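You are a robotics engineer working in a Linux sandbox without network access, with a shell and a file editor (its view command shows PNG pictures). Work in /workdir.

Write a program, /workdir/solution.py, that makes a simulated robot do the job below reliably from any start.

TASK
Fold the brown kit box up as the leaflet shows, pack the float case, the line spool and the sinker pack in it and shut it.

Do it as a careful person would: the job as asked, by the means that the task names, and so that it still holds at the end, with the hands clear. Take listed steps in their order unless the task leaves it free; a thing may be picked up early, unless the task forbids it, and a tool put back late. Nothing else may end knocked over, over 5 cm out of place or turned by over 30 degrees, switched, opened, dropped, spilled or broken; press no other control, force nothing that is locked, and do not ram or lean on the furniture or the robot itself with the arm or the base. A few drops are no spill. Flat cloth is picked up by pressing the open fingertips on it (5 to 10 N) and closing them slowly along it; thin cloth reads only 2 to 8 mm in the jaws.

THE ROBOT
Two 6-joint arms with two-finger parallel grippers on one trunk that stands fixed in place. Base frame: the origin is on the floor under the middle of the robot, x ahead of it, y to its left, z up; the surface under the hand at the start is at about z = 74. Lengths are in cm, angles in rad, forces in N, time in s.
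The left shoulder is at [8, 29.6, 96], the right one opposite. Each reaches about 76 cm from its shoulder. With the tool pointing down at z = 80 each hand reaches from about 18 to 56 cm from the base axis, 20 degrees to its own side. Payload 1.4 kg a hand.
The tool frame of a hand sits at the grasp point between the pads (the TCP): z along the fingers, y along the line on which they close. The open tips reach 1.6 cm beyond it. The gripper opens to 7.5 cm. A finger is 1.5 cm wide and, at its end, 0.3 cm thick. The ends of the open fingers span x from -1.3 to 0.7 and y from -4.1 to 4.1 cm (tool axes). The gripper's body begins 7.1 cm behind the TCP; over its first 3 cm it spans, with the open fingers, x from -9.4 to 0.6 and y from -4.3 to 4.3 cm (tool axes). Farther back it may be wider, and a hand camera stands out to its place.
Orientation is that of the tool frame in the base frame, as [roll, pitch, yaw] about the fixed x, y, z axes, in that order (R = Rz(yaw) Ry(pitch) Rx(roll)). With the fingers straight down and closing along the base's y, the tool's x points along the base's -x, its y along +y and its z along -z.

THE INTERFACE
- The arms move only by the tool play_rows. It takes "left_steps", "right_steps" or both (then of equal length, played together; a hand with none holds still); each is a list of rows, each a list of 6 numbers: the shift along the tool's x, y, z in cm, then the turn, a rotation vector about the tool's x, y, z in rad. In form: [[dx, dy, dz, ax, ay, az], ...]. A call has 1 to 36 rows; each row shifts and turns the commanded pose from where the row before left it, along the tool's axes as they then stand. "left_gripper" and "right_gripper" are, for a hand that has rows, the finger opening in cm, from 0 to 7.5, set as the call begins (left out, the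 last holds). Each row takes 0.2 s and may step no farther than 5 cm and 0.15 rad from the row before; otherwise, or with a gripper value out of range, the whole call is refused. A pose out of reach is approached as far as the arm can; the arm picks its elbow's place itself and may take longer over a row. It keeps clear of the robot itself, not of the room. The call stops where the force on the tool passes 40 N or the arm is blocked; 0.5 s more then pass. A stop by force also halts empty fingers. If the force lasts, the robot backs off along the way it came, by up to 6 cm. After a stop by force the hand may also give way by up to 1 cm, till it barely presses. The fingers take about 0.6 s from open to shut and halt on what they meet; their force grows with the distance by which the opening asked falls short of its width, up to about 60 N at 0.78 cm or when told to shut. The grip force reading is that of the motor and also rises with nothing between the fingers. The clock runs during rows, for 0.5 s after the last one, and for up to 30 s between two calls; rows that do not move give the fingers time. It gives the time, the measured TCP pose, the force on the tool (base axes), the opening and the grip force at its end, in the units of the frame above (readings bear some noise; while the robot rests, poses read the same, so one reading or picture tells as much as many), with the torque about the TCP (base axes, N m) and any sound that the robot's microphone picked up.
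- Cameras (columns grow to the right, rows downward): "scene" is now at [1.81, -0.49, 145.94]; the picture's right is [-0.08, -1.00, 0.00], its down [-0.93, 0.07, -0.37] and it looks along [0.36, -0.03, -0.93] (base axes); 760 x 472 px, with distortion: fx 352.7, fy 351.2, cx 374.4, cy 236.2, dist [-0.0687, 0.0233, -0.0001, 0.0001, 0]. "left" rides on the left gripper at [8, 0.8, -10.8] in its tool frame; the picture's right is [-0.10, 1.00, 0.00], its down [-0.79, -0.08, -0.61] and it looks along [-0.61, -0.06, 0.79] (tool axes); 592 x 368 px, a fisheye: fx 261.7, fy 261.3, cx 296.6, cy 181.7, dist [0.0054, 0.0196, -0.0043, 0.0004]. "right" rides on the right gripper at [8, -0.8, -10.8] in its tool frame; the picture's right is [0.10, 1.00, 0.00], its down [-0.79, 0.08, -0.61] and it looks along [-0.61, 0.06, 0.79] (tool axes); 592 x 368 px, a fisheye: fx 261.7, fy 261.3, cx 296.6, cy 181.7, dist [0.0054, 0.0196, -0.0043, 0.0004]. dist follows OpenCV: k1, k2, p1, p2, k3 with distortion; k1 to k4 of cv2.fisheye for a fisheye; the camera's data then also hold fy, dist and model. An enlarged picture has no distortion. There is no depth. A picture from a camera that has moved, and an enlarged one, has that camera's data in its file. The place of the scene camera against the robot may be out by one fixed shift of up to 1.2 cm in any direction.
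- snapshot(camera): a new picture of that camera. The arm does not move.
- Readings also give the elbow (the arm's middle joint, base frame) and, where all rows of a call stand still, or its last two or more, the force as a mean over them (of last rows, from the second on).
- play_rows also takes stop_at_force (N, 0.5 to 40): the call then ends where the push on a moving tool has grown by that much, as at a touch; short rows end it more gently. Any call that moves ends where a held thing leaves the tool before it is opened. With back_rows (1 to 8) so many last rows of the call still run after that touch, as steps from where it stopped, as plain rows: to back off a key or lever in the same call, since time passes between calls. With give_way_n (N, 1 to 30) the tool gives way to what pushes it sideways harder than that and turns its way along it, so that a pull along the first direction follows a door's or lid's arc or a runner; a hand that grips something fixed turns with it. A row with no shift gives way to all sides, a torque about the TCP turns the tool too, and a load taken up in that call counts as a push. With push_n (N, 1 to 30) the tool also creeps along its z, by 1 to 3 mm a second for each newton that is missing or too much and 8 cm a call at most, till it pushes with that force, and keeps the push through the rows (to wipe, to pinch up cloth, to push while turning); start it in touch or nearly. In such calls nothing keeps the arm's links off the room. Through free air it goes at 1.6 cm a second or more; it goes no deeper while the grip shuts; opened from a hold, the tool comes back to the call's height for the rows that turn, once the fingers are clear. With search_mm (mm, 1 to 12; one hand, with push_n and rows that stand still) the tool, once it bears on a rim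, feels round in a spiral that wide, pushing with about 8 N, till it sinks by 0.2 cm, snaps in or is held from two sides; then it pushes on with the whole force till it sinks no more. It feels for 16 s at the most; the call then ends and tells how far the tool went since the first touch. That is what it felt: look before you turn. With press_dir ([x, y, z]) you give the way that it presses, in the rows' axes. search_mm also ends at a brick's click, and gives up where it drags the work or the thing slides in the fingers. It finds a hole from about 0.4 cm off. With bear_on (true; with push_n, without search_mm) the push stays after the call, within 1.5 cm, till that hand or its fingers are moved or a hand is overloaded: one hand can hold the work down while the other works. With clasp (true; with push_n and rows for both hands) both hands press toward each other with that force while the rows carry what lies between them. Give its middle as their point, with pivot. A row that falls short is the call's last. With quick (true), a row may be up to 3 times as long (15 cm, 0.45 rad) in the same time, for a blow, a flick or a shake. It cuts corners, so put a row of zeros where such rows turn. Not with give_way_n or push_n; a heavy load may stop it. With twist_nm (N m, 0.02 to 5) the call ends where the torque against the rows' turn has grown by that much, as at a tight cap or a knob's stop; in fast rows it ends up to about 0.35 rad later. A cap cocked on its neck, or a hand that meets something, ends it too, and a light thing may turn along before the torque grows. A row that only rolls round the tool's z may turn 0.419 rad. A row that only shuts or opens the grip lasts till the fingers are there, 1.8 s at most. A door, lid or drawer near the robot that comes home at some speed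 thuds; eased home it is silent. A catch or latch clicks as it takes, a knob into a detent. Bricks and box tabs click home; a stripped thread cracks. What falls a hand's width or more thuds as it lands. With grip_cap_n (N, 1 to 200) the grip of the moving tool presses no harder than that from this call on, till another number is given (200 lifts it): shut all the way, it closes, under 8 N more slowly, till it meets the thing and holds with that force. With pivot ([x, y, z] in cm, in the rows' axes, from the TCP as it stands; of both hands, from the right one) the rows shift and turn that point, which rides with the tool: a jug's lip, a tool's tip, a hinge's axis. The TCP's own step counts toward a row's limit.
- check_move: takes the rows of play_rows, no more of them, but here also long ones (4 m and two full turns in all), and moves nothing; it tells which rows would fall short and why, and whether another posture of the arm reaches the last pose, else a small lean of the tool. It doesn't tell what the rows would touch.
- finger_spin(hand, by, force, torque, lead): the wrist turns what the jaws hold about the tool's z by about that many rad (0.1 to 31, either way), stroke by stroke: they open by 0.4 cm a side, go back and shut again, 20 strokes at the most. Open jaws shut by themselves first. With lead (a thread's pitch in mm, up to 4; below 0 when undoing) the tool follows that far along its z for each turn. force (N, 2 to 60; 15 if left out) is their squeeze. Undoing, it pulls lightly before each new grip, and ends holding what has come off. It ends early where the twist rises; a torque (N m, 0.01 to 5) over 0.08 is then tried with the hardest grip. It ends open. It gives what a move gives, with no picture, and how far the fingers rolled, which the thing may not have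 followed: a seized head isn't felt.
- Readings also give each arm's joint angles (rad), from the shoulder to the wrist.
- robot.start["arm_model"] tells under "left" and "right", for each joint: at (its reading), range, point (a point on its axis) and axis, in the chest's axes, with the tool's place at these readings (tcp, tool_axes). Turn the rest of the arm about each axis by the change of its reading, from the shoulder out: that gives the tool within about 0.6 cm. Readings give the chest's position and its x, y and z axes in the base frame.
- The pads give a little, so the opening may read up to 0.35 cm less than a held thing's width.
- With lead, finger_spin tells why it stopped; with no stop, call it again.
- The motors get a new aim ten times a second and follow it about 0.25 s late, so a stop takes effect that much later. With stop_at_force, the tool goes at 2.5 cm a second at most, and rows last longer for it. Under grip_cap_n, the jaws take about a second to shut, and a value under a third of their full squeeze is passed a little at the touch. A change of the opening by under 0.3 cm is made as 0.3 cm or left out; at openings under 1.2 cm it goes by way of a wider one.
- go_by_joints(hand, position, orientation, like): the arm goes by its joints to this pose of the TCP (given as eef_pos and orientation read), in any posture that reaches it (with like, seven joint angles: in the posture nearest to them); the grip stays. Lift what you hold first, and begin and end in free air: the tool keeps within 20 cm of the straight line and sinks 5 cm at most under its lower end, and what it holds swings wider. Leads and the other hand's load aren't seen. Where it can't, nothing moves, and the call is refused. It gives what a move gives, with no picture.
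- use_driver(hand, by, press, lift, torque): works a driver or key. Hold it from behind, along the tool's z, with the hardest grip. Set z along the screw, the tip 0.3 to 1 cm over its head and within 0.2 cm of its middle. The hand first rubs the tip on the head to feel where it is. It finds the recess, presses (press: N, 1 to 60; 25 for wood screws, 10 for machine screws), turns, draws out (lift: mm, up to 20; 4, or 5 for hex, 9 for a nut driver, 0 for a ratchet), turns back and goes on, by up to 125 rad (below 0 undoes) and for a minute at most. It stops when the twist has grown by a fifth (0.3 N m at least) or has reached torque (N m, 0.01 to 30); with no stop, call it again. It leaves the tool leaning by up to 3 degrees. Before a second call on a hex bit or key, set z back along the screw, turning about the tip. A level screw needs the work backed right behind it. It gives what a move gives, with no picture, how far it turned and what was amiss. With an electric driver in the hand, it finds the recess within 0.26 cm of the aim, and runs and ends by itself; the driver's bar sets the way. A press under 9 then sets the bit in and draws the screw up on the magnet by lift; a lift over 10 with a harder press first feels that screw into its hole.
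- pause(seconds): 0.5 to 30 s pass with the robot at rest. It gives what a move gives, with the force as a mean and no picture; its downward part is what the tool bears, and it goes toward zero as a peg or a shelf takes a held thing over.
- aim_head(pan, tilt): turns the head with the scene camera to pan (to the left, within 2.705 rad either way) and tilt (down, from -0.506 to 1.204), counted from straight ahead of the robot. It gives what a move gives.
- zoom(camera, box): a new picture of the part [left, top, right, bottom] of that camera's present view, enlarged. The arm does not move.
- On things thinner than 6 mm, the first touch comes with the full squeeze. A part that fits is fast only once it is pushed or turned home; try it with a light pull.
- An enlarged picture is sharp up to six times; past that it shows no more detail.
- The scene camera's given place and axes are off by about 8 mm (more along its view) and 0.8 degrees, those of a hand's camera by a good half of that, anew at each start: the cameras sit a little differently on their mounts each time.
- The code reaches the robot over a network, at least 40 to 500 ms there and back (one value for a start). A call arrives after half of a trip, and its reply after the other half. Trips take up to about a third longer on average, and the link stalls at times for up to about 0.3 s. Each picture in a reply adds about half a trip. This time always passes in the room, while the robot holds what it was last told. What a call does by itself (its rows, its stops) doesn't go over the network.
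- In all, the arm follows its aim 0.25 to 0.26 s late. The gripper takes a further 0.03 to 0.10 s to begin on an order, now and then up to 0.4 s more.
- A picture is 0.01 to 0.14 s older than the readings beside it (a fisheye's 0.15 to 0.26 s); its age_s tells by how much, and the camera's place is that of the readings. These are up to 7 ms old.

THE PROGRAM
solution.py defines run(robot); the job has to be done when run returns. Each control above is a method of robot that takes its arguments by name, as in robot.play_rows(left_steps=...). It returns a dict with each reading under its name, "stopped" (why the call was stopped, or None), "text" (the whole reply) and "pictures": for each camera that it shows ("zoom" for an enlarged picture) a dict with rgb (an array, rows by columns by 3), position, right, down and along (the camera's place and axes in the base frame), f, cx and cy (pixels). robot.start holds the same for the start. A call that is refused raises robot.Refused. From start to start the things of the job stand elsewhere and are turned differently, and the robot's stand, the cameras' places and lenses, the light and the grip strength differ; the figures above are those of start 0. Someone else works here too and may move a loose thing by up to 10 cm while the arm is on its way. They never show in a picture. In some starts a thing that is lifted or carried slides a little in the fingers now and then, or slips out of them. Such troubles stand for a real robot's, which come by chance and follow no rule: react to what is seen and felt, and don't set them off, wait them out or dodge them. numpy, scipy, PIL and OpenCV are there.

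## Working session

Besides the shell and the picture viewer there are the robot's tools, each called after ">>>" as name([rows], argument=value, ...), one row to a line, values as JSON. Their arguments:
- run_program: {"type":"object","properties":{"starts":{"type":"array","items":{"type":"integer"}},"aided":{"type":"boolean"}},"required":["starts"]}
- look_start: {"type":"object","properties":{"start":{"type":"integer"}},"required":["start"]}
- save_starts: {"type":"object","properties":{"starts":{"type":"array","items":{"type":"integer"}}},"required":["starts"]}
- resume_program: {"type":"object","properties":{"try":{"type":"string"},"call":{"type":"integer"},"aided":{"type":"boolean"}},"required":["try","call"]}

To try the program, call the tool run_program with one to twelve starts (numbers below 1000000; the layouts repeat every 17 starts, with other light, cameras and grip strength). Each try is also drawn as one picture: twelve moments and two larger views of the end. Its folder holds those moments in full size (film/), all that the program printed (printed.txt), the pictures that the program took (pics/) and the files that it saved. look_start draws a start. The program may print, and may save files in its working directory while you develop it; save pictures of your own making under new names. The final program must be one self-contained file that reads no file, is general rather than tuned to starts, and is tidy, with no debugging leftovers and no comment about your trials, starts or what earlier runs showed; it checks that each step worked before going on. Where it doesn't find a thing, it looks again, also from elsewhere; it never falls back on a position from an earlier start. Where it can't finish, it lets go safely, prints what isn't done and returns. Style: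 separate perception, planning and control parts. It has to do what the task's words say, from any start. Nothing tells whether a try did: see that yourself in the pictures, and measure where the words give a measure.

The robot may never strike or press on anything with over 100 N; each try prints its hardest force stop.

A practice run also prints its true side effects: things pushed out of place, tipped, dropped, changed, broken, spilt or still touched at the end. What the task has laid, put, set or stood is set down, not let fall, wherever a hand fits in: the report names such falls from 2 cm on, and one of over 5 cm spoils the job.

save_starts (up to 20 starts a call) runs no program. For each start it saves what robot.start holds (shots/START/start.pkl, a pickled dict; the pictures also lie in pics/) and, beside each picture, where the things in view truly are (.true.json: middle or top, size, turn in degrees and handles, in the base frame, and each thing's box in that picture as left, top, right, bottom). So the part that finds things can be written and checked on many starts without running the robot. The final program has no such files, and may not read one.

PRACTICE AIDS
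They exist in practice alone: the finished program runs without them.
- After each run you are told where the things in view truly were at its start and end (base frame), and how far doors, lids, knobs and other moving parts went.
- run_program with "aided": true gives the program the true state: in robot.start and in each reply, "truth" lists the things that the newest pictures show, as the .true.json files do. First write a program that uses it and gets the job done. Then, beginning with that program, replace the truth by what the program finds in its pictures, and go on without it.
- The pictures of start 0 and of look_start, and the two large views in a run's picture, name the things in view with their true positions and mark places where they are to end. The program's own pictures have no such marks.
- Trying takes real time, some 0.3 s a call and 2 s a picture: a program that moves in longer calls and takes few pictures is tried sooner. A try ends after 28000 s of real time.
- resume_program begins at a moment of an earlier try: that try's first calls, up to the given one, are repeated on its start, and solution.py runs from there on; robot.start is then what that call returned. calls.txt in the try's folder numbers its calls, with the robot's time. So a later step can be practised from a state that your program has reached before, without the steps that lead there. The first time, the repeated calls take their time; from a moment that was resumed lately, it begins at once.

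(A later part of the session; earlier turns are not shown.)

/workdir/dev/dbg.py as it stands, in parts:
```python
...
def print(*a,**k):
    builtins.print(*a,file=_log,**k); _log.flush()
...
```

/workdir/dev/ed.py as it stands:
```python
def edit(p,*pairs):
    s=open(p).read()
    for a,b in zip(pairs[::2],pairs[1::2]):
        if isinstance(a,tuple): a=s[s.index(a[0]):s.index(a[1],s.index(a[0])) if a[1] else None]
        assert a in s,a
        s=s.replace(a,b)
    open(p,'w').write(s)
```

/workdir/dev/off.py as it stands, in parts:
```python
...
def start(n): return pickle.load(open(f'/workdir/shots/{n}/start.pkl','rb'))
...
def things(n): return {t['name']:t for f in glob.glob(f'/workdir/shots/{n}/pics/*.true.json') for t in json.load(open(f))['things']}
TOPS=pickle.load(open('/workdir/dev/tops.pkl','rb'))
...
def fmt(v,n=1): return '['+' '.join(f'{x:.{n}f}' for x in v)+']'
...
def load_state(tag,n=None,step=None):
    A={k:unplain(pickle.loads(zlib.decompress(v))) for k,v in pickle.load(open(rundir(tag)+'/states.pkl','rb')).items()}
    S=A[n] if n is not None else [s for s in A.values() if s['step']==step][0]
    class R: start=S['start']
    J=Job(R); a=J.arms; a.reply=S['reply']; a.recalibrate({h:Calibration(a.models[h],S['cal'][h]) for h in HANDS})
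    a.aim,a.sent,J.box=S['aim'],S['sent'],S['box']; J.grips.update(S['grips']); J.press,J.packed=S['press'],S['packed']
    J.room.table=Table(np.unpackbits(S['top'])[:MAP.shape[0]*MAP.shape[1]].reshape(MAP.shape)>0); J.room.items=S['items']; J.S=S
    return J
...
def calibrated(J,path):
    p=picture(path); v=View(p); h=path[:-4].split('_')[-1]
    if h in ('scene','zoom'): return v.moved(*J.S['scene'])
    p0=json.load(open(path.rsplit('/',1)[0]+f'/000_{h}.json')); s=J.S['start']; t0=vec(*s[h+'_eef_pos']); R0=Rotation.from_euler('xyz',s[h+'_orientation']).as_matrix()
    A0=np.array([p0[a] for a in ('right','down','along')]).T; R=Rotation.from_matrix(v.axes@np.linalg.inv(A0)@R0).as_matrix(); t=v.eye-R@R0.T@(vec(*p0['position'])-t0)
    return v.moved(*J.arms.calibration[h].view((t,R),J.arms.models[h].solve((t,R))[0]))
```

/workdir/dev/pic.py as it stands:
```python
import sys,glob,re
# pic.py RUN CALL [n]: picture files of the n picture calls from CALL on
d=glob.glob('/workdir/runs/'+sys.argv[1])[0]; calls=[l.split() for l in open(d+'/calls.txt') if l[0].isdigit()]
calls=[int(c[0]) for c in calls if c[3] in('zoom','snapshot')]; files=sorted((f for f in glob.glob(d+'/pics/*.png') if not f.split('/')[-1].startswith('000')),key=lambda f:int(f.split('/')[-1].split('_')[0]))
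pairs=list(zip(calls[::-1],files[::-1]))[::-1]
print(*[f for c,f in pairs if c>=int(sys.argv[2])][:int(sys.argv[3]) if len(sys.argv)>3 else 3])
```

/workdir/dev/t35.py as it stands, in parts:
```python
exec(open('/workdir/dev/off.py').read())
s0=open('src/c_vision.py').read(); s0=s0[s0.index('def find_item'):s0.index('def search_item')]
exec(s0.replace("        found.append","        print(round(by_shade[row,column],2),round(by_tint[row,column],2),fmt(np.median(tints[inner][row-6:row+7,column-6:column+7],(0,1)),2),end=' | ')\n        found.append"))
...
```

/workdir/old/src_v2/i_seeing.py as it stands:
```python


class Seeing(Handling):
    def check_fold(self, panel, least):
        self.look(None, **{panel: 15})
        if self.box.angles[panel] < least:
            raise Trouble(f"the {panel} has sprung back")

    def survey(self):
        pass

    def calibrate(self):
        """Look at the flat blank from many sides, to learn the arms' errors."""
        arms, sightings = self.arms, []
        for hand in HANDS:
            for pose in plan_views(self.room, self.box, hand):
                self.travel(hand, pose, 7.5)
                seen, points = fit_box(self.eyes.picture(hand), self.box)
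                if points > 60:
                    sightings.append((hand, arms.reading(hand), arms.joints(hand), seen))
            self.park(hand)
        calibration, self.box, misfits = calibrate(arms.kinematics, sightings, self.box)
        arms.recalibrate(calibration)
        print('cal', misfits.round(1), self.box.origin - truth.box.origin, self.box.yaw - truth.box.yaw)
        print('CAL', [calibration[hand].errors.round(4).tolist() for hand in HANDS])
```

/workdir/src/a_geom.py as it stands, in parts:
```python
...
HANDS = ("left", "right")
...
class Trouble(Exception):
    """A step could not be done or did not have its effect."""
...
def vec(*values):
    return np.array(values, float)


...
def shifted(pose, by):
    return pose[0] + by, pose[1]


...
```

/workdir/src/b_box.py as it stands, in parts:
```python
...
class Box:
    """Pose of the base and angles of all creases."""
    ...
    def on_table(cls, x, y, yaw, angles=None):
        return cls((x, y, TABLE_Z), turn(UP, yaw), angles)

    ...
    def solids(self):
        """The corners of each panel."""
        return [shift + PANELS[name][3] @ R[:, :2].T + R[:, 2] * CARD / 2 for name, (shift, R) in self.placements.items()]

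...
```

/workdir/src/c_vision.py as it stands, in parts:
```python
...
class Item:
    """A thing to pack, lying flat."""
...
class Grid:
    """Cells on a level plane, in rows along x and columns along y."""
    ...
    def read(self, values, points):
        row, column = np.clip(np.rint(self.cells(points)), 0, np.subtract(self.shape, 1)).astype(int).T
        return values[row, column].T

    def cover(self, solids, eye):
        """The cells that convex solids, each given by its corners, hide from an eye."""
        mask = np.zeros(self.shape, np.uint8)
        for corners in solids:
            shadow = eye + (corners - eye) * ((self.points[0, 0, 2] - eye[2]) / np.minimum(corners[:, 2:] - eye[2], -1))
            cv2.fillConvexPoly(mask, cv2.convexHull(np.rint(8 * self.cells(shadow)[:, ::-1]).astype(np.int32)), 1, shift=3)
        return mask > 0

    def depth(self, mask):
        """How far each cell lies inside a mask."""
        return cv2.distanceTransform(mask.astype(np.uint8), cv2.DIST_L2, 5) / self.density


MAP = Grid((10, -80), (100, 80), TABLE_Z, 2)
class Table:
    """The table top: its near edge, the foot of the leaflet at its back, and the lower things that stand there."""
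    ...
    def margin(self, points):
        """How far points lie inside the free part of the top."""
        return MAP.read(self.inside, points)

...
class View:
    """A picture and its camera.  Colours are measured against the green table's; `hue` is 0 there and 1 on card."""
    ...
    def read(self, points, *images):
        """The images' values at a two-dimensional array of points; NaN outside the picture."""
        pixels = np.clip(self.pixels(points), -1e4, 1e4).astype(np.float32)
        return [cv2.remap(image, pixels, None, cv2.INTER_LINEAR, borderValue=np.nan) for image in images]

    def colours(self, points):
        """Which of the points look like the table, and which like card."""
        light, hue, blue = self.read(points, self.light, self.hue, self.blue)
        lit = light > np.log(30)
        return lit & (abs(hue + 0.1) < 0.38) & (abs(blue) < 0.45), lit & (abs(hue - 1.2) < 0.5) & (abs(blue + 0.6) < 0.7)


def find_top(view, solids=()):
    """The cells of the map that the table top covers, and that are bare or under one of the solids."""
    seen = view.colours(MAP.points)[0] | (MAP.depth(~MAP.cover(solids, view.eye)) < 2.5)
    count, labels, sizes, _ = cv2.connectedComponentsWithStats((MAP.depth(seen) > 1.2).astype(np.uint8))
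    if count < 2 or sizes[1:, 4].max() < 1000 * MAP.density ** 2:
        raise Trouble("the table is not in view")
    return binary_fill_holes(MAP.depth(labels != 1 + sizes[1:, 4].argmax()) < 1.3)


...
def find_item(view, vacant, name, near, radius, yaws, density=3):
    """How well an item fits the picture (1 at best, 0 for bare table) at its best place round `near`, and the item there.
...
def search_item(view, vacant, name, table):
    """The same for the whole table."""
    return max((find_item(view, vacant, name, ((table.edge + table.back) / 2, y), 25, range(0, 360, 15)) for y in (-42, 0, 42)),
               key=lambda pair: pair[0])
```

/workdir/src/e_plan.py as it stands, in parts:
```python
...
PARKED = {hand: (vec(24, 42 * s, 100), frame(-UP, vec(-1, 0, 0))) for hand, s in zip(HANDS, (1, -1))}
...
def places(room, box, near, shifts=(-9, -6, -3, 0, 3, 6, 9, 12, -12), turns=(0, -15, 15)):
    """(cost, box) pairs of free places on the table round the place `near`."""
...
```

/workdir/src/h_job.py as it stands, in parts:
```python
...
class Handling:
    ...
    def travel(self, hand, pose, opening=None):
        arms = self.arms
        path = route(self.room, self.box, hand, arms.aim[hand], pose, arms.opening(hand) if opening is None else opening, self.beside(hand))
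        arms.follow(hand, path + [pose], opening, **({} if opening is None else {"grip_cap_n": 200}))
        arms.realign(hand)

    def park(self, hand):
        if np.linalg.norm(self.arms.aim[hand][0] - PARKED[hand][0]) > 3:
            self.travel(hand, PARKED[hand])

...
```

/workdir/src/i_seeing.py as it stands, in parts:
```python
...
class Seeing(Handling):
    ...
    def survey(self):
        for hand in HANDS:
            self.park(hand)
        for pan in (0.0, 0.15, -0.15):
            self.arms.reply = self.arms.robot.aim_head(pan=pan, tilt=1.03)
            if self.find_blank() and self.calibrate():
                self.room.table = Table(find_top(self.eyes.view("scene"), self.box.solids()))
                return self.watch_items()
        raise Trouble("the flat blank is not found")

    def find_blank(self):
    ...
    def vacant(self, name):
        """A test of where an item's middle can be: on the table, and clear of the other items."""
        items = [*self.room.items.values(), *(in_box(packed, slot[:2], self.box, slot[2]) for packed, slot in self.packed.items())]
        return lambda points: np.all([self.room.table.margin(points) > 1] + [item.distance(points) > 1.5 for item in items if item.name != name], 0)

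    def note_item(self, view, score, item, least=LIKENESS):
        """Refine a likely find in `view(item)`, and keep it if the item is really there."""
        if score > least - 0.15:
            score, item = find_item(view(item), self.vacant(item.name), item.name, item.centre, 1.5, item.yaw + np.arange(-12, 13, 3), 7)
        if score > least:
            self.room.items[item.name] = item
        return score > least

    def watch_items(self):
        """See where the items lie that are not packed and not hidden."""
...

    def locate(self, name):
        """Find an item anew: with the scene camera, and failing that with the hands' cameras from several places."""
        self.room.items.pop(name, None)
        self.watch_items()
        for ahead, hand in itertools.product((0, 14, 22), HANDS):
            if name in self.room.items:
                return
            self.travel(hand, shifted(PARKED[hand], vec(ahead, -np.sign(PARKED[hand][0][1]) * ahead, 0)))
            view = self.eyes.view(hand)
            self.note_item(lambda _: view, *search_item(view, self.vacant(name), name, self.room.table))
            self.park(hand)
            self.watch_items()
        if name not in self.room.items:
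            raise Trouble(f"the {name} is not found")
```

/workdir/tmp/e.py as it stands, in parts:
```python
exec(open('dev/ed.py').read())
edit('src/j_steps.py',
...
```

View /workdir/tmp/a.png

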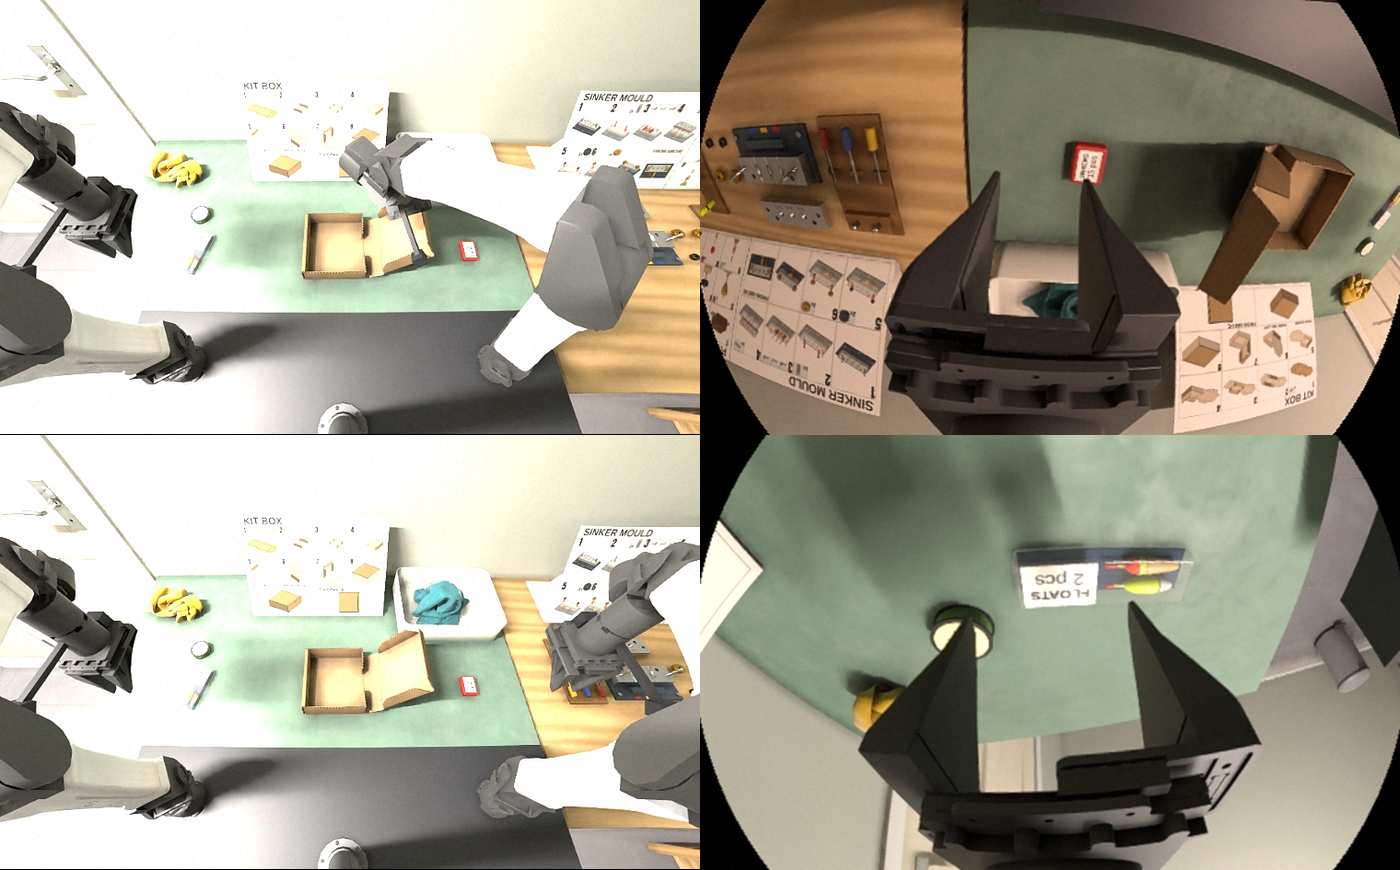

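```bash
cd /workdir; cat > dev/t56.py <<'E'
exec(open('/workdir/dev/off.py').read())
import subprocess
J=load_state('077_start43',step=16)
def path(n): return subprocess.check_output(['python3','dev/pic.py','077_start43',str(n),'1']).decode().split()[0]
T={'float case':Item('float case',34.5,40.4,-15),'line spool':Item('line spool',46.9,42.6,0)}
tiles=[]
for n in (356,359,366):
    v=calibrated(J,path(n)); row=[]
    for name,t in T.items():
        s,i=find_item(v,lambda p:np.ones(p.shape[:-1],bool),name,t.centre,1.5,t.yaw+np.arange(-12,13,3),7)
        s3,_=find_item(v,lambda p:np.ones(p.shape[:-1],bool),name,t.centre,1.5,t.yaw+np.arange(-12,13,3),3)
        print(n,path(n)[-14:],name,f'{s:.2f} {s3:.2f}',fmt(i.centre-t.centre),'cast',fmt(v.cast,2),'vacant',J.vacant(name)(t.centre[None]),J.room.table.margin(t.centre[None]))
    g=Grid((24,30),(54,54),75.8,14); rgb=v.read(g.points,v.lens['rgb'])[0]; tiles.append(rgb[::-1,::-1])
Image.fromarray(np.hstack(tiles)).save('tmp/a.png')
E
OMP_NUM_THREADS=1 python3 dev/t56.py; ls shots | tr '\n' ' '
```

```text
356 /398_scene.png float case -0.06 -0.07 [2.5 -2.6 0.0] cast [-0.14 -0.16] vacant [False] [0.]
356 /398_scene.png line spool 0.01 0.01 [-1.2 0.4 0.0] cast [-0.14 -0.16] vacant [False] [0.]
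359 s/401_left.png float case 0.76 0.71 [0.4 0.4 0.0] cast [-0.10 -0.16] vacant [False] [0.]
359 s/401_left.png line spool 0.66 0.64 [0.5 0.1 0.0] cast [-0.10 -0.16] vacant [False] [0.]
366 s/408_left.png float case 0.72 0.69 [0.1 0.2 0.0] cast [-0.10 -0.17] vacant [False] [0.]
366 s/408_left.png line spool 0.24 0.22 [0.2 0.1 0.0] cast [-0.10 -0.17] vacant [False] [0.]
0 1 10 11 12 13 14 15 16 2 3 4 5 6 7 8 9 
```

View /workdir/tmp/a.png

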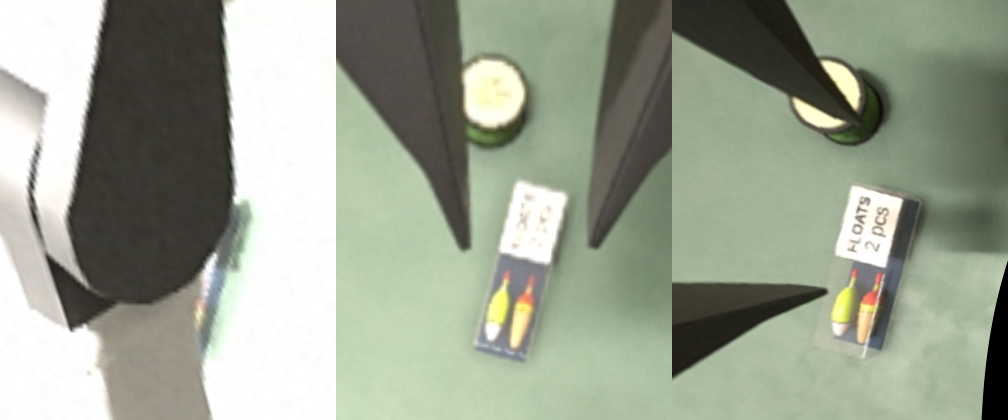

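>>> save_starts(starts=[43,51,52,53,54,55,56,57,58,59,60,61,62,63,64,65,66,67,68,69])

```text
shots/43: start.pkl, pics/000_scene.true.json, pics/000_right.true.json, pics/000_left.true.json
shots/51: start.pkl, pics/000_scene.true.json, pics/000_right.true.json, pics/000_left.true.json
shots/52: start.pkl, pics/000_scene.true.json, pics/000_right.true.json, pics/000_left.true.json
shots/53: start.pkl, pics/000_scene.true.json, pics/000_right.true.json, pics/000_left.true.json
shots/54: start.pkl, pics/000_scene.true.json, pics/000_right.true.json, pics/000_left.true.json
shots/55: start.pkl, pics/000_scene.true.json, pics/000_right.true.json, pics/000_left.true.json
shots/56: start.pkl, pics/000_scene.true.json, pics/000_right.true.json, pics/000_left.true.json
shots/57: start.pkl, pics/000_scene.true.json, pics/000_right.true.json, pics/000_left.true.json
shots/58: start.pkl, pics/000_scene.true.json, pics/000_right.true.json, pics/000_left.true.json
shots/59: start.pkl, pics/000_scene.true.json, pics/000_right.true.json, pics/000_left.true.json
shots/60: start.pkl, pics/000_scene.true.json, pics/000_right.true.json, pics/000_left.true.json
shots/61: start.pkl, pics/000_scene.true.json, pics/000_right.true.json, pics/000_left.true.json
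shots/62: start.pkl, pics/000_scene.true.json, pics/000_right.true.json, pics/000_left.true.json
shots/63: start.pkl, pics/000_scene.true.json, pics/000_right.true.json, pics/000_left.true.json
shots/64: start.pkl, pics/000_scene.true.json, pics/000_right.true.json, pics/000_left.true.json
shots/65: start.pkl, pics/000_scene.true.json, pics/000_right.true.json, pics/000_left.true.json
shots/66: start.pkl, pics/000_scene.true.json, pics/000_right.true.json, pics/000_left.true.json
shots/67: start.pkl, pics/000_scene.true.json, pics/000_right.true.json, pics/000_left.true.json
shots/68: start.pkl, pics/000_scene.true.json, pics/000_right.true.json, pics/000_left.true.json
shots/69: start.pkl, pics/000_scene.true.json, pics/000_right.true.json, pics/000_left.true.json
```

>>> save_starts(starts=[70,71,72,73,74,75,76,77,78,79,80,81,82,83,84,85,86,87,88,89])

```text
shots/70: start.pkl, pics/000_scene.true.json, pics/000_right.true.json, pics/000_left.true.json
shots/71: start.pkl, pics/000_scene.true.json, pics/000_right.true.json, pics/000_left.true.json
shots/72: start.pkl, pics/000_scene.true.json, pics/000_right.true.json, pics/000_left.true.json
shots/73: start.pkl, pics/000_scene.true.json, pics/000_right.true.json, pics/000_left.true.json
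shots/74: start.pkl, pics/000_scene.true.json, pics/000_right.true.json, pics/000_left.true.json
shots/75: start.pkl, pics/000_scene.true.json, pics/000_right.true.json, pics/000_left.true.json
shots/76: start.pkl, pics/000_scene.true.json, pics/000_right.true.json, pics/000_left.true.json
shots/77: start.pkl, pics/000_scene.true.json, pics/000_right.true.json, pics/000_left.true.json
shots/78: start.pkl, pics/000_scene.true.json, pics/000_right.true.json, pics/000_left.true.json
shots/79: start.pkl, pics/000_scene.true.json, pics/000_right.true.json, pics/000_left.true.json
shots/80: start.pkl, pics/000_scene.true.json, pics/000_right.true.json, pics/000_left.true.json
shots/81: start.pkl, pics/000_scene.true.json, pics/000_right.true.json, pics/000_left.true.json
shots/82: start.pkl, pics/000_scene.true.json, pics/000_right.true.json, pics/000_left.true.json
shots/83: start.pkl, pics/000_scene.true.json, pics/000_right.true.json, pics/000_left.true.json
shots/84: start.pkl, pics/000_scene.true.json, pics/000_right.true.json, pics/000_left.true.json
shots/85: start.pkl, pics/000_scene.true.json, pics/000_right.true.json, pics/000_left.true.json
shots/86: start.pkl, pics/000_scene.true.json, pics/000_right.true.json, pics/000_left.true.json
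shots/87: start.pkl, pics/000_scene.true.json, pics/000_right.true.json, pics/000_left.true.json
shots/88: start.pkl, pics/000_scene.true.json, pics/000_right.true.json, pics/000_left.true.json
shots/89: start.pkl, pics/000_scene.true.json, pics/000_right.true.json, pics/000_left.true.json
```

```bash
cd /workdir; cat > dev/t57.py <<'E'
exec(open('/workdir/dev/off.py').read())
import os
rows=[]
for n in sorted(map(int,os.listdir('shots'))):
    s=start(n); T=things(n); b=T['brown kit box']; box=Box.on_table(*b['centre'][:2],b['yaw']); o=[n]
    top=TOPS[n%17]
    for c in ('scene','left','right'):
        v=View(s['pictures'][c]); area=(MAP.depth(top)>2)&(MAP.depth(~MAP.cover(box.solids(),v.eye))>3)
        inbox=MAP.depth(MAP.cover(box.solids(),v.eye))>3
        light=np.exp(v.read(MAP.points,v.light)[0])-4; t,card=v.colours(MAP.points)
        o+=[np.nanmedian(light[area&t]) if (area&t).any() else 0,100*np.mean(light[area]>246),100*np.mean(card[inbox]) ]
    rows.append(o)
rows=np.array(rows)
np.set_printoptions(precision=0)
print('n | scene level glare% card% | left ... | right ...')
for k in (1,4,7):
    i=np.argsort(rows[:,k]); print(rows[i[:3]].astype(int).tolist(),'\n',rows[i[-5:]].astype(int).tolist())
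print(np.percentile(rows[:,1],[0,10,50,90,100]))
E
OMP_NUM_THREADS=1 python3 dev/t57.py
```

```text
n | scene level glare% card% | left ... | right ...
[[51, 102, 0, 80, 113, 0, 98, 137, 0, 87], [8, 105, 0, 56, 121, 0, 54, 119, 0, 68], [10, 106, 0, 86, 143, 0, 81, 219, 36, 89]] 
 [[55, 151, 3, 73, 124, 0, 95, 145, 0, 81], [7, 151, 5, 78, 135, 0, 98, 153, 1, 87], [9, 151, 2, 89, 124, 0, 96, 108, 0, 96], [86, 156, 1, 90, 142, 0, 78, 170, 0, 79], [43, 222, 43, 82, 149, 1, 95, 120, 0, 97]]
[[5, 129, 0, 83, 105, 0, 89, 144, 0, 90], [67, 125, 2, 63, 108, 0, 90, 96, 0, 73], [1, 111, 0, 99, 113, 0, 83, 125, 0, 88]] 
 [[81, 129, 0, 90, 173, 0, 93, 196, 1, 84], [61, 139, 0, 76, 177, 0, 87, 149, 0, 83], [63, 139, 0, 95, 177, 1, 98, 154, 0, 98], [80, 144, 0, 99, 184, 1, 98, 162, 0, 89], [15, 124, 1, 80, 189, 0, 92, 180, 1, 86]]
[[67, 125, 2, 63, 108, 0, 90, 96, 0, 73], [16, 111, 0, 61, 140, 0, 78, 106, 0, 80], [9, 151, 2, 89, 124, 0, 96, 108, 0, 96]] 
 [[83, 131, 0, 95, 145, 0, 93, 178, 1, 89], [15, 124, 1, 80, 189, 0, 92, 180, 1, 86], [81, 129, 0, 90, 173, 0, 93, 196, 1, 84], [14, 136, 0, 91, 157, 0, 94, 206, 11, 92], [10, 106, 0, 86, 143, 0, 81, 219, 36, 89]]
[102. 111. 134. 151. 223.]
```

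```bash
cd /workdir; python3 - <<'E'
exec(open('dev/ed.py').read())
edit('src/c_vision.py',
('def find_top(view','    count, labels, sizes'),
'''def find_top(view, solids=(), others=()):
    """The cells of the map that the table top covers, and that are bare or under one of the solids.

    Where the picture is washed out, the other views are asked."""
    seen = view.colours(MAP.points)[0] | (MAP.depth(~MAP.cover(solids, view.eye)) < 2.5)
    for second in others:
        seen |= view.glare(MAP.points) & second.colours(MAP.points)[0] & second.near(MAP.points)
''',
'''    def colours(self, points):''','''    def near(self, points):
        """Which of the points a hand's camera is near enough to."""
        return np.linalg.norm(points - self.eye, axis=-1) < 55

    def glare(self, points):
        """Which of the points are washed out."""
        return self.read(points, self.light)[0] > np.log(250)

    def colours(self, points):''')
edit('src/i_seeing.py',
'''                self.room.table = Table(find_top(self.eyes.view("scene"), self.box.solids()))
                return self.watch_items()
        raise Trouble("the flat blank is not found")
''','''                return self.map_table()
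        raise Trouble("the flat blank is not found")

    def map_table(self):
        """Find the free part of the table top and the items on it; the hands' cameras help where the scene camera fails."""
        room, scene = self.room, self.eyes.view("scene")
        room.table = Table(find_top(scene, self.box.solids()))
        self.watch_items()
        missing = [name for name in Item.SIZES if name not in room.items]
        if missing or scene.glare(MAP.points)[room.table.top].mean() > 0.04:
            views = self.look_round()
            room.table = Table(find_top(scene, self.box.solids(), views))
            for name in missing:
                self.search_views(name, views)

    def look_round(self):
        """Views of the table through each hand's camera, from several places."""
        views = []
        for hand, side in zip(HANDS, (1, -1)):
            for ahead in (20, 10, 0):
                with contextlib.suppress(Trouble):
                    self.travel(hand, shifted(PARKED[hand], ahead * vec(1, -0.6 * side, 0)))
                    views.append(self.eyes.view(hand))
        return views
''',
('    def locate(self','        if name not in self.room.items:\n            raise Trouble(f"the {name} is not found")'),
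'''    def search_views(self, name, views):
        """Look for an item all over the table, in the one of some hands' views that shows it best."""
        vacant = self.vacant(name)
        finds = [(*search_item(view, lambda points: vacant(points) & view.near(points), name, self.room.table), view) for view in views]
        if finds:
            score, item, view = max(finds, key=lambda find: find[0])
            self.note_item(lambda _: view, score, item)

    def locate(self, name):
        """Find an item anew: with the scene camera, and failing that with the hands' cameras."""
        self.room.items.pop(name, None)
        self.watch_items()
        if name not in self.room.items:
            for hand in HANDS:
                self.park(hand)
            self.watch_items()
        if name not in self.room.items:
            self.search_views(name, self.look_round())
''')
E
tail -12 src/i_seeing.py; grep -B4 -A1 "^!! 233" runs/077_start35/log.txt | cut -c1-200; grep -A3 "^233 " runs/077_start35/calls.txt | cut -c1-200; sed -n '/^== 19 /,/^trouble/p' runs/077_start44/log.txt | cut -c1-170
```

```text
    def locate(self, name):
        """Find an item anew: with the scene camera, and failing that with the hands' cameras."""
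        self.room.items.pop(name, None)
        self.watch_items()
        if name not in self.room.items:
            for hand in HANDS:
                self.park(hand)
            self.watch_items()
        if name not in self.room.items:
            self.search_views(name, self.look_round())
        if name not in self.room.items:
            raise Trouble(f"the {name} is not found")
  #230 437s l3[0.4 -8.0 2.3] F[-0 0 1] w2.9/0 
  #231 438s l1[0.4 -8.0 2.4] F[-1 -0 0] w0.9/56 I=100
  #232 439s r3[8.7 2.0 3.0] F[2 0 -0] w0.2/56 B=-1 B[39.3 -0.3]179/1
  #233 441s r1[8.6 2.2 3.2] F[1 -0 1] w4.0/0  B[39.4 -0.2]179
!! 233 right hand out of reach, approached as far as the arm can: row 1 (row 1: the arm can't take that pose from thi [-1 0 0] [1 -0 -1]
trouble: right hand out of reach
233 440.8 s play_rows
234 442.1 s play_rows
235 443.6 s play_rows
236 444.7 s play_rows
== 19 shut the lid #349 716s (39.2,2.5,180) F=90 T=80 I=99 B=31 L=19 fl=72 s+=91 w+=93 fe+=90 be+=92 s-=89 w-=94 fe-=90 be-=91 B[39.2 2.4]179
  #350 723s r29[-0.4 17.7 4.7] F[1 0 0] w2.8/0 
 look #353 mis0 err [0.0 -0.0 -0.0][0 0 0] w++4 | prior [-0.1 -0.1 0.0][0 0 0] w++4
  #354 728s l12[0.2 -11.1 4.1] F[-0 -0 -0] w0.0/37 
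 look #357 mis0 err [0.1 0.0 0.0][-0 0 0] w++4 | prior [0.0 -0.0 0.0][0 0 0] w++4
  #358 732s l4[0.1 -8.6 4.2] F[1 -1 1] w0.0/37 
  #359 733s r3[-0.1 15.0 4.6] F[0 -0 1] w2.8/0 B=37 B[39.2 2.7]179
  #360 737s l16[0.0 -7.7 5.4] F[0 4 -2] w0.0/37 r16[0.1 7.4 5.5] F[1 -6 -1] w2.8/1 B=91 L=32 be-=93 B[39.3 2.2]179
  #361 739s r1[-0.3 11.8 5.9] F[0 -0 -0] w4.0/0 B=61 L=26 B[39.0 7.8]177
  #362 740s r1[-0.2 11.6 6.6] F[1 -1 0] w5.2/0 B=64 B[39.0 8.0]177
  #363 742s r1[-0.2 11.6 7.2] F[-0 -1 0] w6.3/0 B=65 B[39.1 8.2]177
  #364 744s r1[-0.2 11.4 7.7] F[-1 -1 1] w7.5/0 B=67
  #365 748s r18[-0.5 11.3 6.4] F[-1 -1 -0] w7.5/0 B=76 L=29 B[39.1 9.9]177
  #366 750s l4[-0.1 -1.0 4.4] F[-0 -1 -1] w0.0/38 r4[-0.3 13.1 5.2] F[0 0 1] w7.5/0 B=68 L=28
 look #369 mis26 err [0.0 -0.1 -0.0][-0 0 1] B+21 L-29 fl+17 w++4 | prior [-0.3 7.5 0.0][0 0 3] B+22 L+3
trouble: the wings have not gone in
```

```bash
cd /workdir && wc -l src/*.py && cat dev/b.sh && ls runs | tail -5
```

```text
   104 src/a_geom.py
   129 src/b_box.py
   378 src/c_vision.py
   120 src/d_kin.py
   864 src/e_plan.py
   114 src/f_arm.py
    32 src/g_eyes.py
   222 src/h_job.py
   163 src/i_seeing.py
   414 src/j_steps.py
    28 src/k_run.py
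  2568 total
#!/bin/bash
# b.sh [experiment|-] [run call]
cd /workdir
python3 - "$2" "$3" > tmp/state.py <<'P'
import sys,pickle,glob
if sys.argv[1]:
    d=glob.glob('runs/'+sys.argv[1]+'*')[0]; n=int(sys.argv[2])
    print('STATE =',repr((n,pickle.load(open(d+'/states.pkl','rb'))[n])))
else: print('STATE = None')
P
X="$1"; [ -z "$X" -o "$X" = "-" ] && X=/dev/null
cat src/[a-z]_*.py tmp/state.py dev/dbg.py "$X" > solution.py; python3 -c "import ast;ast.parse(open('solution.py').read())"
077_start43
077_start44
077_start45
077_start48
077_start50
```

```bash
cd /workdir && cat src/i_seeing.py
```

```text
# ======================================================================================
# Control: keeping track of the things
# ======================================================================================

class Seeing(Handling):
    """Looks, and corrects what is believed of the arms, the box and the items."""

    FLAT = [0.01] * len(CREASES)
    DOUBTS = {"back": 6, "lid": 8, "flap": 10, "side": 3, "front": 4, "top": 3, "inner": 3, "wing": 3, "front ear": 1, "back ear": 1}
    MISFIT = 14         # cm2 on which a picture may differ from the box
    LIKENESS = 0.63     # how well a picture has to fit an item; 0.2 less will do for a close look at its known place

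    # ---- at the start

    def survey(self):
        for hand in HANDS:
            self.park(hand)
        for pan in (0.0, 0.15, -0.15):
            self.arms.reply = self.arms.robot.aim_head(pan=pan, tilt=1.03)
            if self.find_blank() and self.calibrate():
                return self.map_table()
        raise Trouble("the flat blank is not found")

    def map_table(self):
        """Find the free part of the table top and the items on it; the hands' cameras help where the scene camera fails."""
        room, scene = self.room, self.eyes.view("scene")
        room.table = Table(find_top(scene, self.box.solids()))
        self.watch_items()
        missing = [name for name in Item.SIZES if name not in room.items]
        if missing or scene.glare(MAP.points)[room.table.top].mean() > 0.04:
            views = self.look_round()
            room.table = Table(find_top(scene, self.box.solids(), views))
            for name in missing:
                self.search_views(name, views)

    def look_round(self):
        """Views of the table through each hand's camera, from several places."""
        views = []
        for hand, side in zip(HANDS, (1, -1)):
            for ahead in (20, 10, 0):
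                with contextlib.suppress(Trouble):
                    self.travel(hand, shifted(PARKED[hand], ahead * vec(1, -0.6 * side, 0)))
                    views.append(self.eyes.view(hand))
        return views

    def find_blank(self):
        view = self.eyes.view("scene")
        top = MAP.cover([MAP.points[find_top(view)]], view.eye)
        box = Evidence(view, top).place(Box.on_table(*MAP.points[top].mean(0)[:2], 0), range(-180, 180, 6), 40)
        box, _, count = fit_box([(view, 1.5, 1)], box, [3, 3, 0.01, 0.01, 0.01, 5] + self.FLAT, reach=2.5)
        if count > 120:
            self.box, self.room.table = box.levelled(), Table(find_top(view, box.solids()))
            self.watch_items()
        return count > 120

    def calibrate(self):
        """Look at the flat blank from many sides, to learn the errors of the arms and the cameras."""
        arms, eyes, sightings, free = self.arms, self.eyes, [], [4, 4, 4, 6, 6, 6] + self.FLAT
        arms.recalibrate({hand: Calibration(arms.models[hand]) for hand in HANDS})
        before = fit_box([(eyes.close_view(np.vstack(self.box.solids()), 8), 0.01, 0.01)], self.box, free)[0]
        for hand in HANDS:
            for pose in plan_views(self.room, self.box, hand):
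                self.travel(hand, pose, 7.5)
                view = eyes.view(hand)
                guess = Evidence(view, MAP.depth(~MAP.cover(self.box.solids(), view.eye)) < 7).place(self.box, range(-9, 10, 3), 7)
                seen, _, count = fit_box([(view, 0.01, 0.01)], guess, free)
                if count > 60:
                    sightings.append((hand, arms.reading(hand), arms.joints(hand), seen))
            self.park(hand)
        view = eyes.close_view(np.vstack(self.box.solids()), 8)
        after, _, count = fit_box([(view, 0.01, 0.01)], before, free)
        if count < 120 or np.linalg.norm(after.origin - before.origin) > 0.7:
            return False
        calibration, self.box, misfits = calibrate(arms.models, sightings, self.box)
        arms.recalibrate(calibration)
        eyes.correct_scene(view, fit_box([(view, 1.5, 1)], self.box, [0.001] * 6 + self.FLAT)[1][0])
        return all(sum(sighting[0] == hand and misfit < 5 for sighting, misfit in zip(sightings, misfits)) >= 4 for hand in HANDS)

    # ---- the box

    def look(self, hand=None, **doubts):
        """Fit the box to new pictures, among which that of `hand` counts most; `doubts` are those of creases, in degrees."""
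        box, eyes = self.box if self.grips else self.box.levelled(), self.eyes
        locked = ("front", "top", "inner", "side") if box.angles["inner"] > 95 else ()
        doubts = {name: 0.5 if name.rstrip("+-") in locked else doubts.get(name, self.DOUBTS[name.rstrip("+-")]) for name in CREASES}
        doubt = [*((1.5, 1.5, 1, 5, 5, 4) if self.grips else (1.5, 1.5, 0.03, 0.2, 0.2, 4)), *doubts.values()]
        views = [(eyes.close_view(np.vstack(box.solids()), 13), 0.1, 0.1)]
        views += [(eyes.view(camera), *((0.06, 0.15) if camera == hand else (0.25, 0.6)))
                  for camera in HANDS if not (self.press and self.press.hand == camera)]
        holds = [(grip, self.arms.pose(holder)) for holder, grip in self.grips.items()]
        self.box = follow_box(views, self.room.table.top, box, doubt, holds, self.MISFIT)
        for grip, pose in holds:
            grip.settle(self.box, pose)

    def look_anew(self):
        """Find the box again when little is known of how it stands; the lid may have sprung back."""
        believed = self.box
        for kept in (0.55, 1):
            with contextlib.suppress(Trouble):
                self.box = believed.folded({name: kept * believed.angles[name] for name in ("back", "lid")})
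                return self.look(**{name: 10 if "ear" in name else 25 for name in CREASES})
        raise Trouble("the box is not found again")

    def check_fold(self, panel, least):
        self.look(**{panel: 15})
        if self.box.angles[panel] < least:
            raise Trouble(f"the {panel} has sprung back")

    # ---- the items

    def inside(self, item):
        return max(abs(self.box.local(item.centre)[:2])) < 8

    def vacant(self, name):
        """A test of where an item's middle can be: on the table, and clear of the other items."""
        items = [*self.room.items.values(), *(in_box(packed, slot[:2], self.box, slot[2]) for packed, slot in self.packed.items())]
        return lambda points: np.all([self.room.table.margin(points) > 1] + [item.distance(points) > 1.5 for item in items if item.name != name], 0)

    def note_item(self, view, score, item, least=LIKENESS):
        """Refine a likely find in `view(item)`, and keep it if the item is really there."""
        if score > least - 0.15:
            score, item = find_item(view(item), self.vacant(item.name), item.name, item.centre, 1.5, item.yaw + np.arange(-12, 13, 3), 7)
        if score > least:
            self.room.items[item.name] = item
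        return score > least

    def watch_items(self):
        """See where the items lie that are not packed and not hidden."""
        view = self.eyes.view("scene")
        for name in Item.SIZES:
            if name not in self.packed:
                item, vacant = self.room.items.get(name), self.vacant(name)
                if not item or not self.note_item(lambda _: view, *find_item(view, vacant, name, item.centre, 2, [item.yaw])):
                    self.note_item(lambda found: self.eyes.close_view(found.centre, 13), *search_item(view, vacant, name, self.room.table))

    def look_at_item(self, name, hand):
        """Look for an item round its known place with a hand's camera; tells whether it was seen."""
        known, view = self.room.items[name], self.eyes.view(hand)
        score, item = find_item(view, self.vacant(name), name, known.centre, 12, known.yaw + np.arange(0, 360, 15))
        return self.note_item(lambda _: view, score, item, self.LIKENESS - 0.2 * item.matches(known))

    def search_views(self, name, views):
        """Look for an item all over the table, in the one of some hands' views that shows it best."""
        vacant = self.vacant(name)
        finds = [(*search_item(view, lambda points: vacant(points) & view.near(points), name, self.room.table), view) for view in views]
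        if finds:
            score, item, view = max(finds, key=lambda find: find[0])
            self.note_item(lambda _: view, score, item)

    def locate(self, name):
        """Find an item anew: with the scene camera, and failing that with the hands' cameras."""
        self.room.items.pop(name, None)
        self.watch_items()
        if name not in self.room.items:
            for hand in HANDS:
                self.park(hand)
            self.watch_items()
        if name not in self.room.items:
            self.search_views(name, self.look_round())
        if name not in self.room.items:
            raise Trouble(f"the {name} is not found")
```

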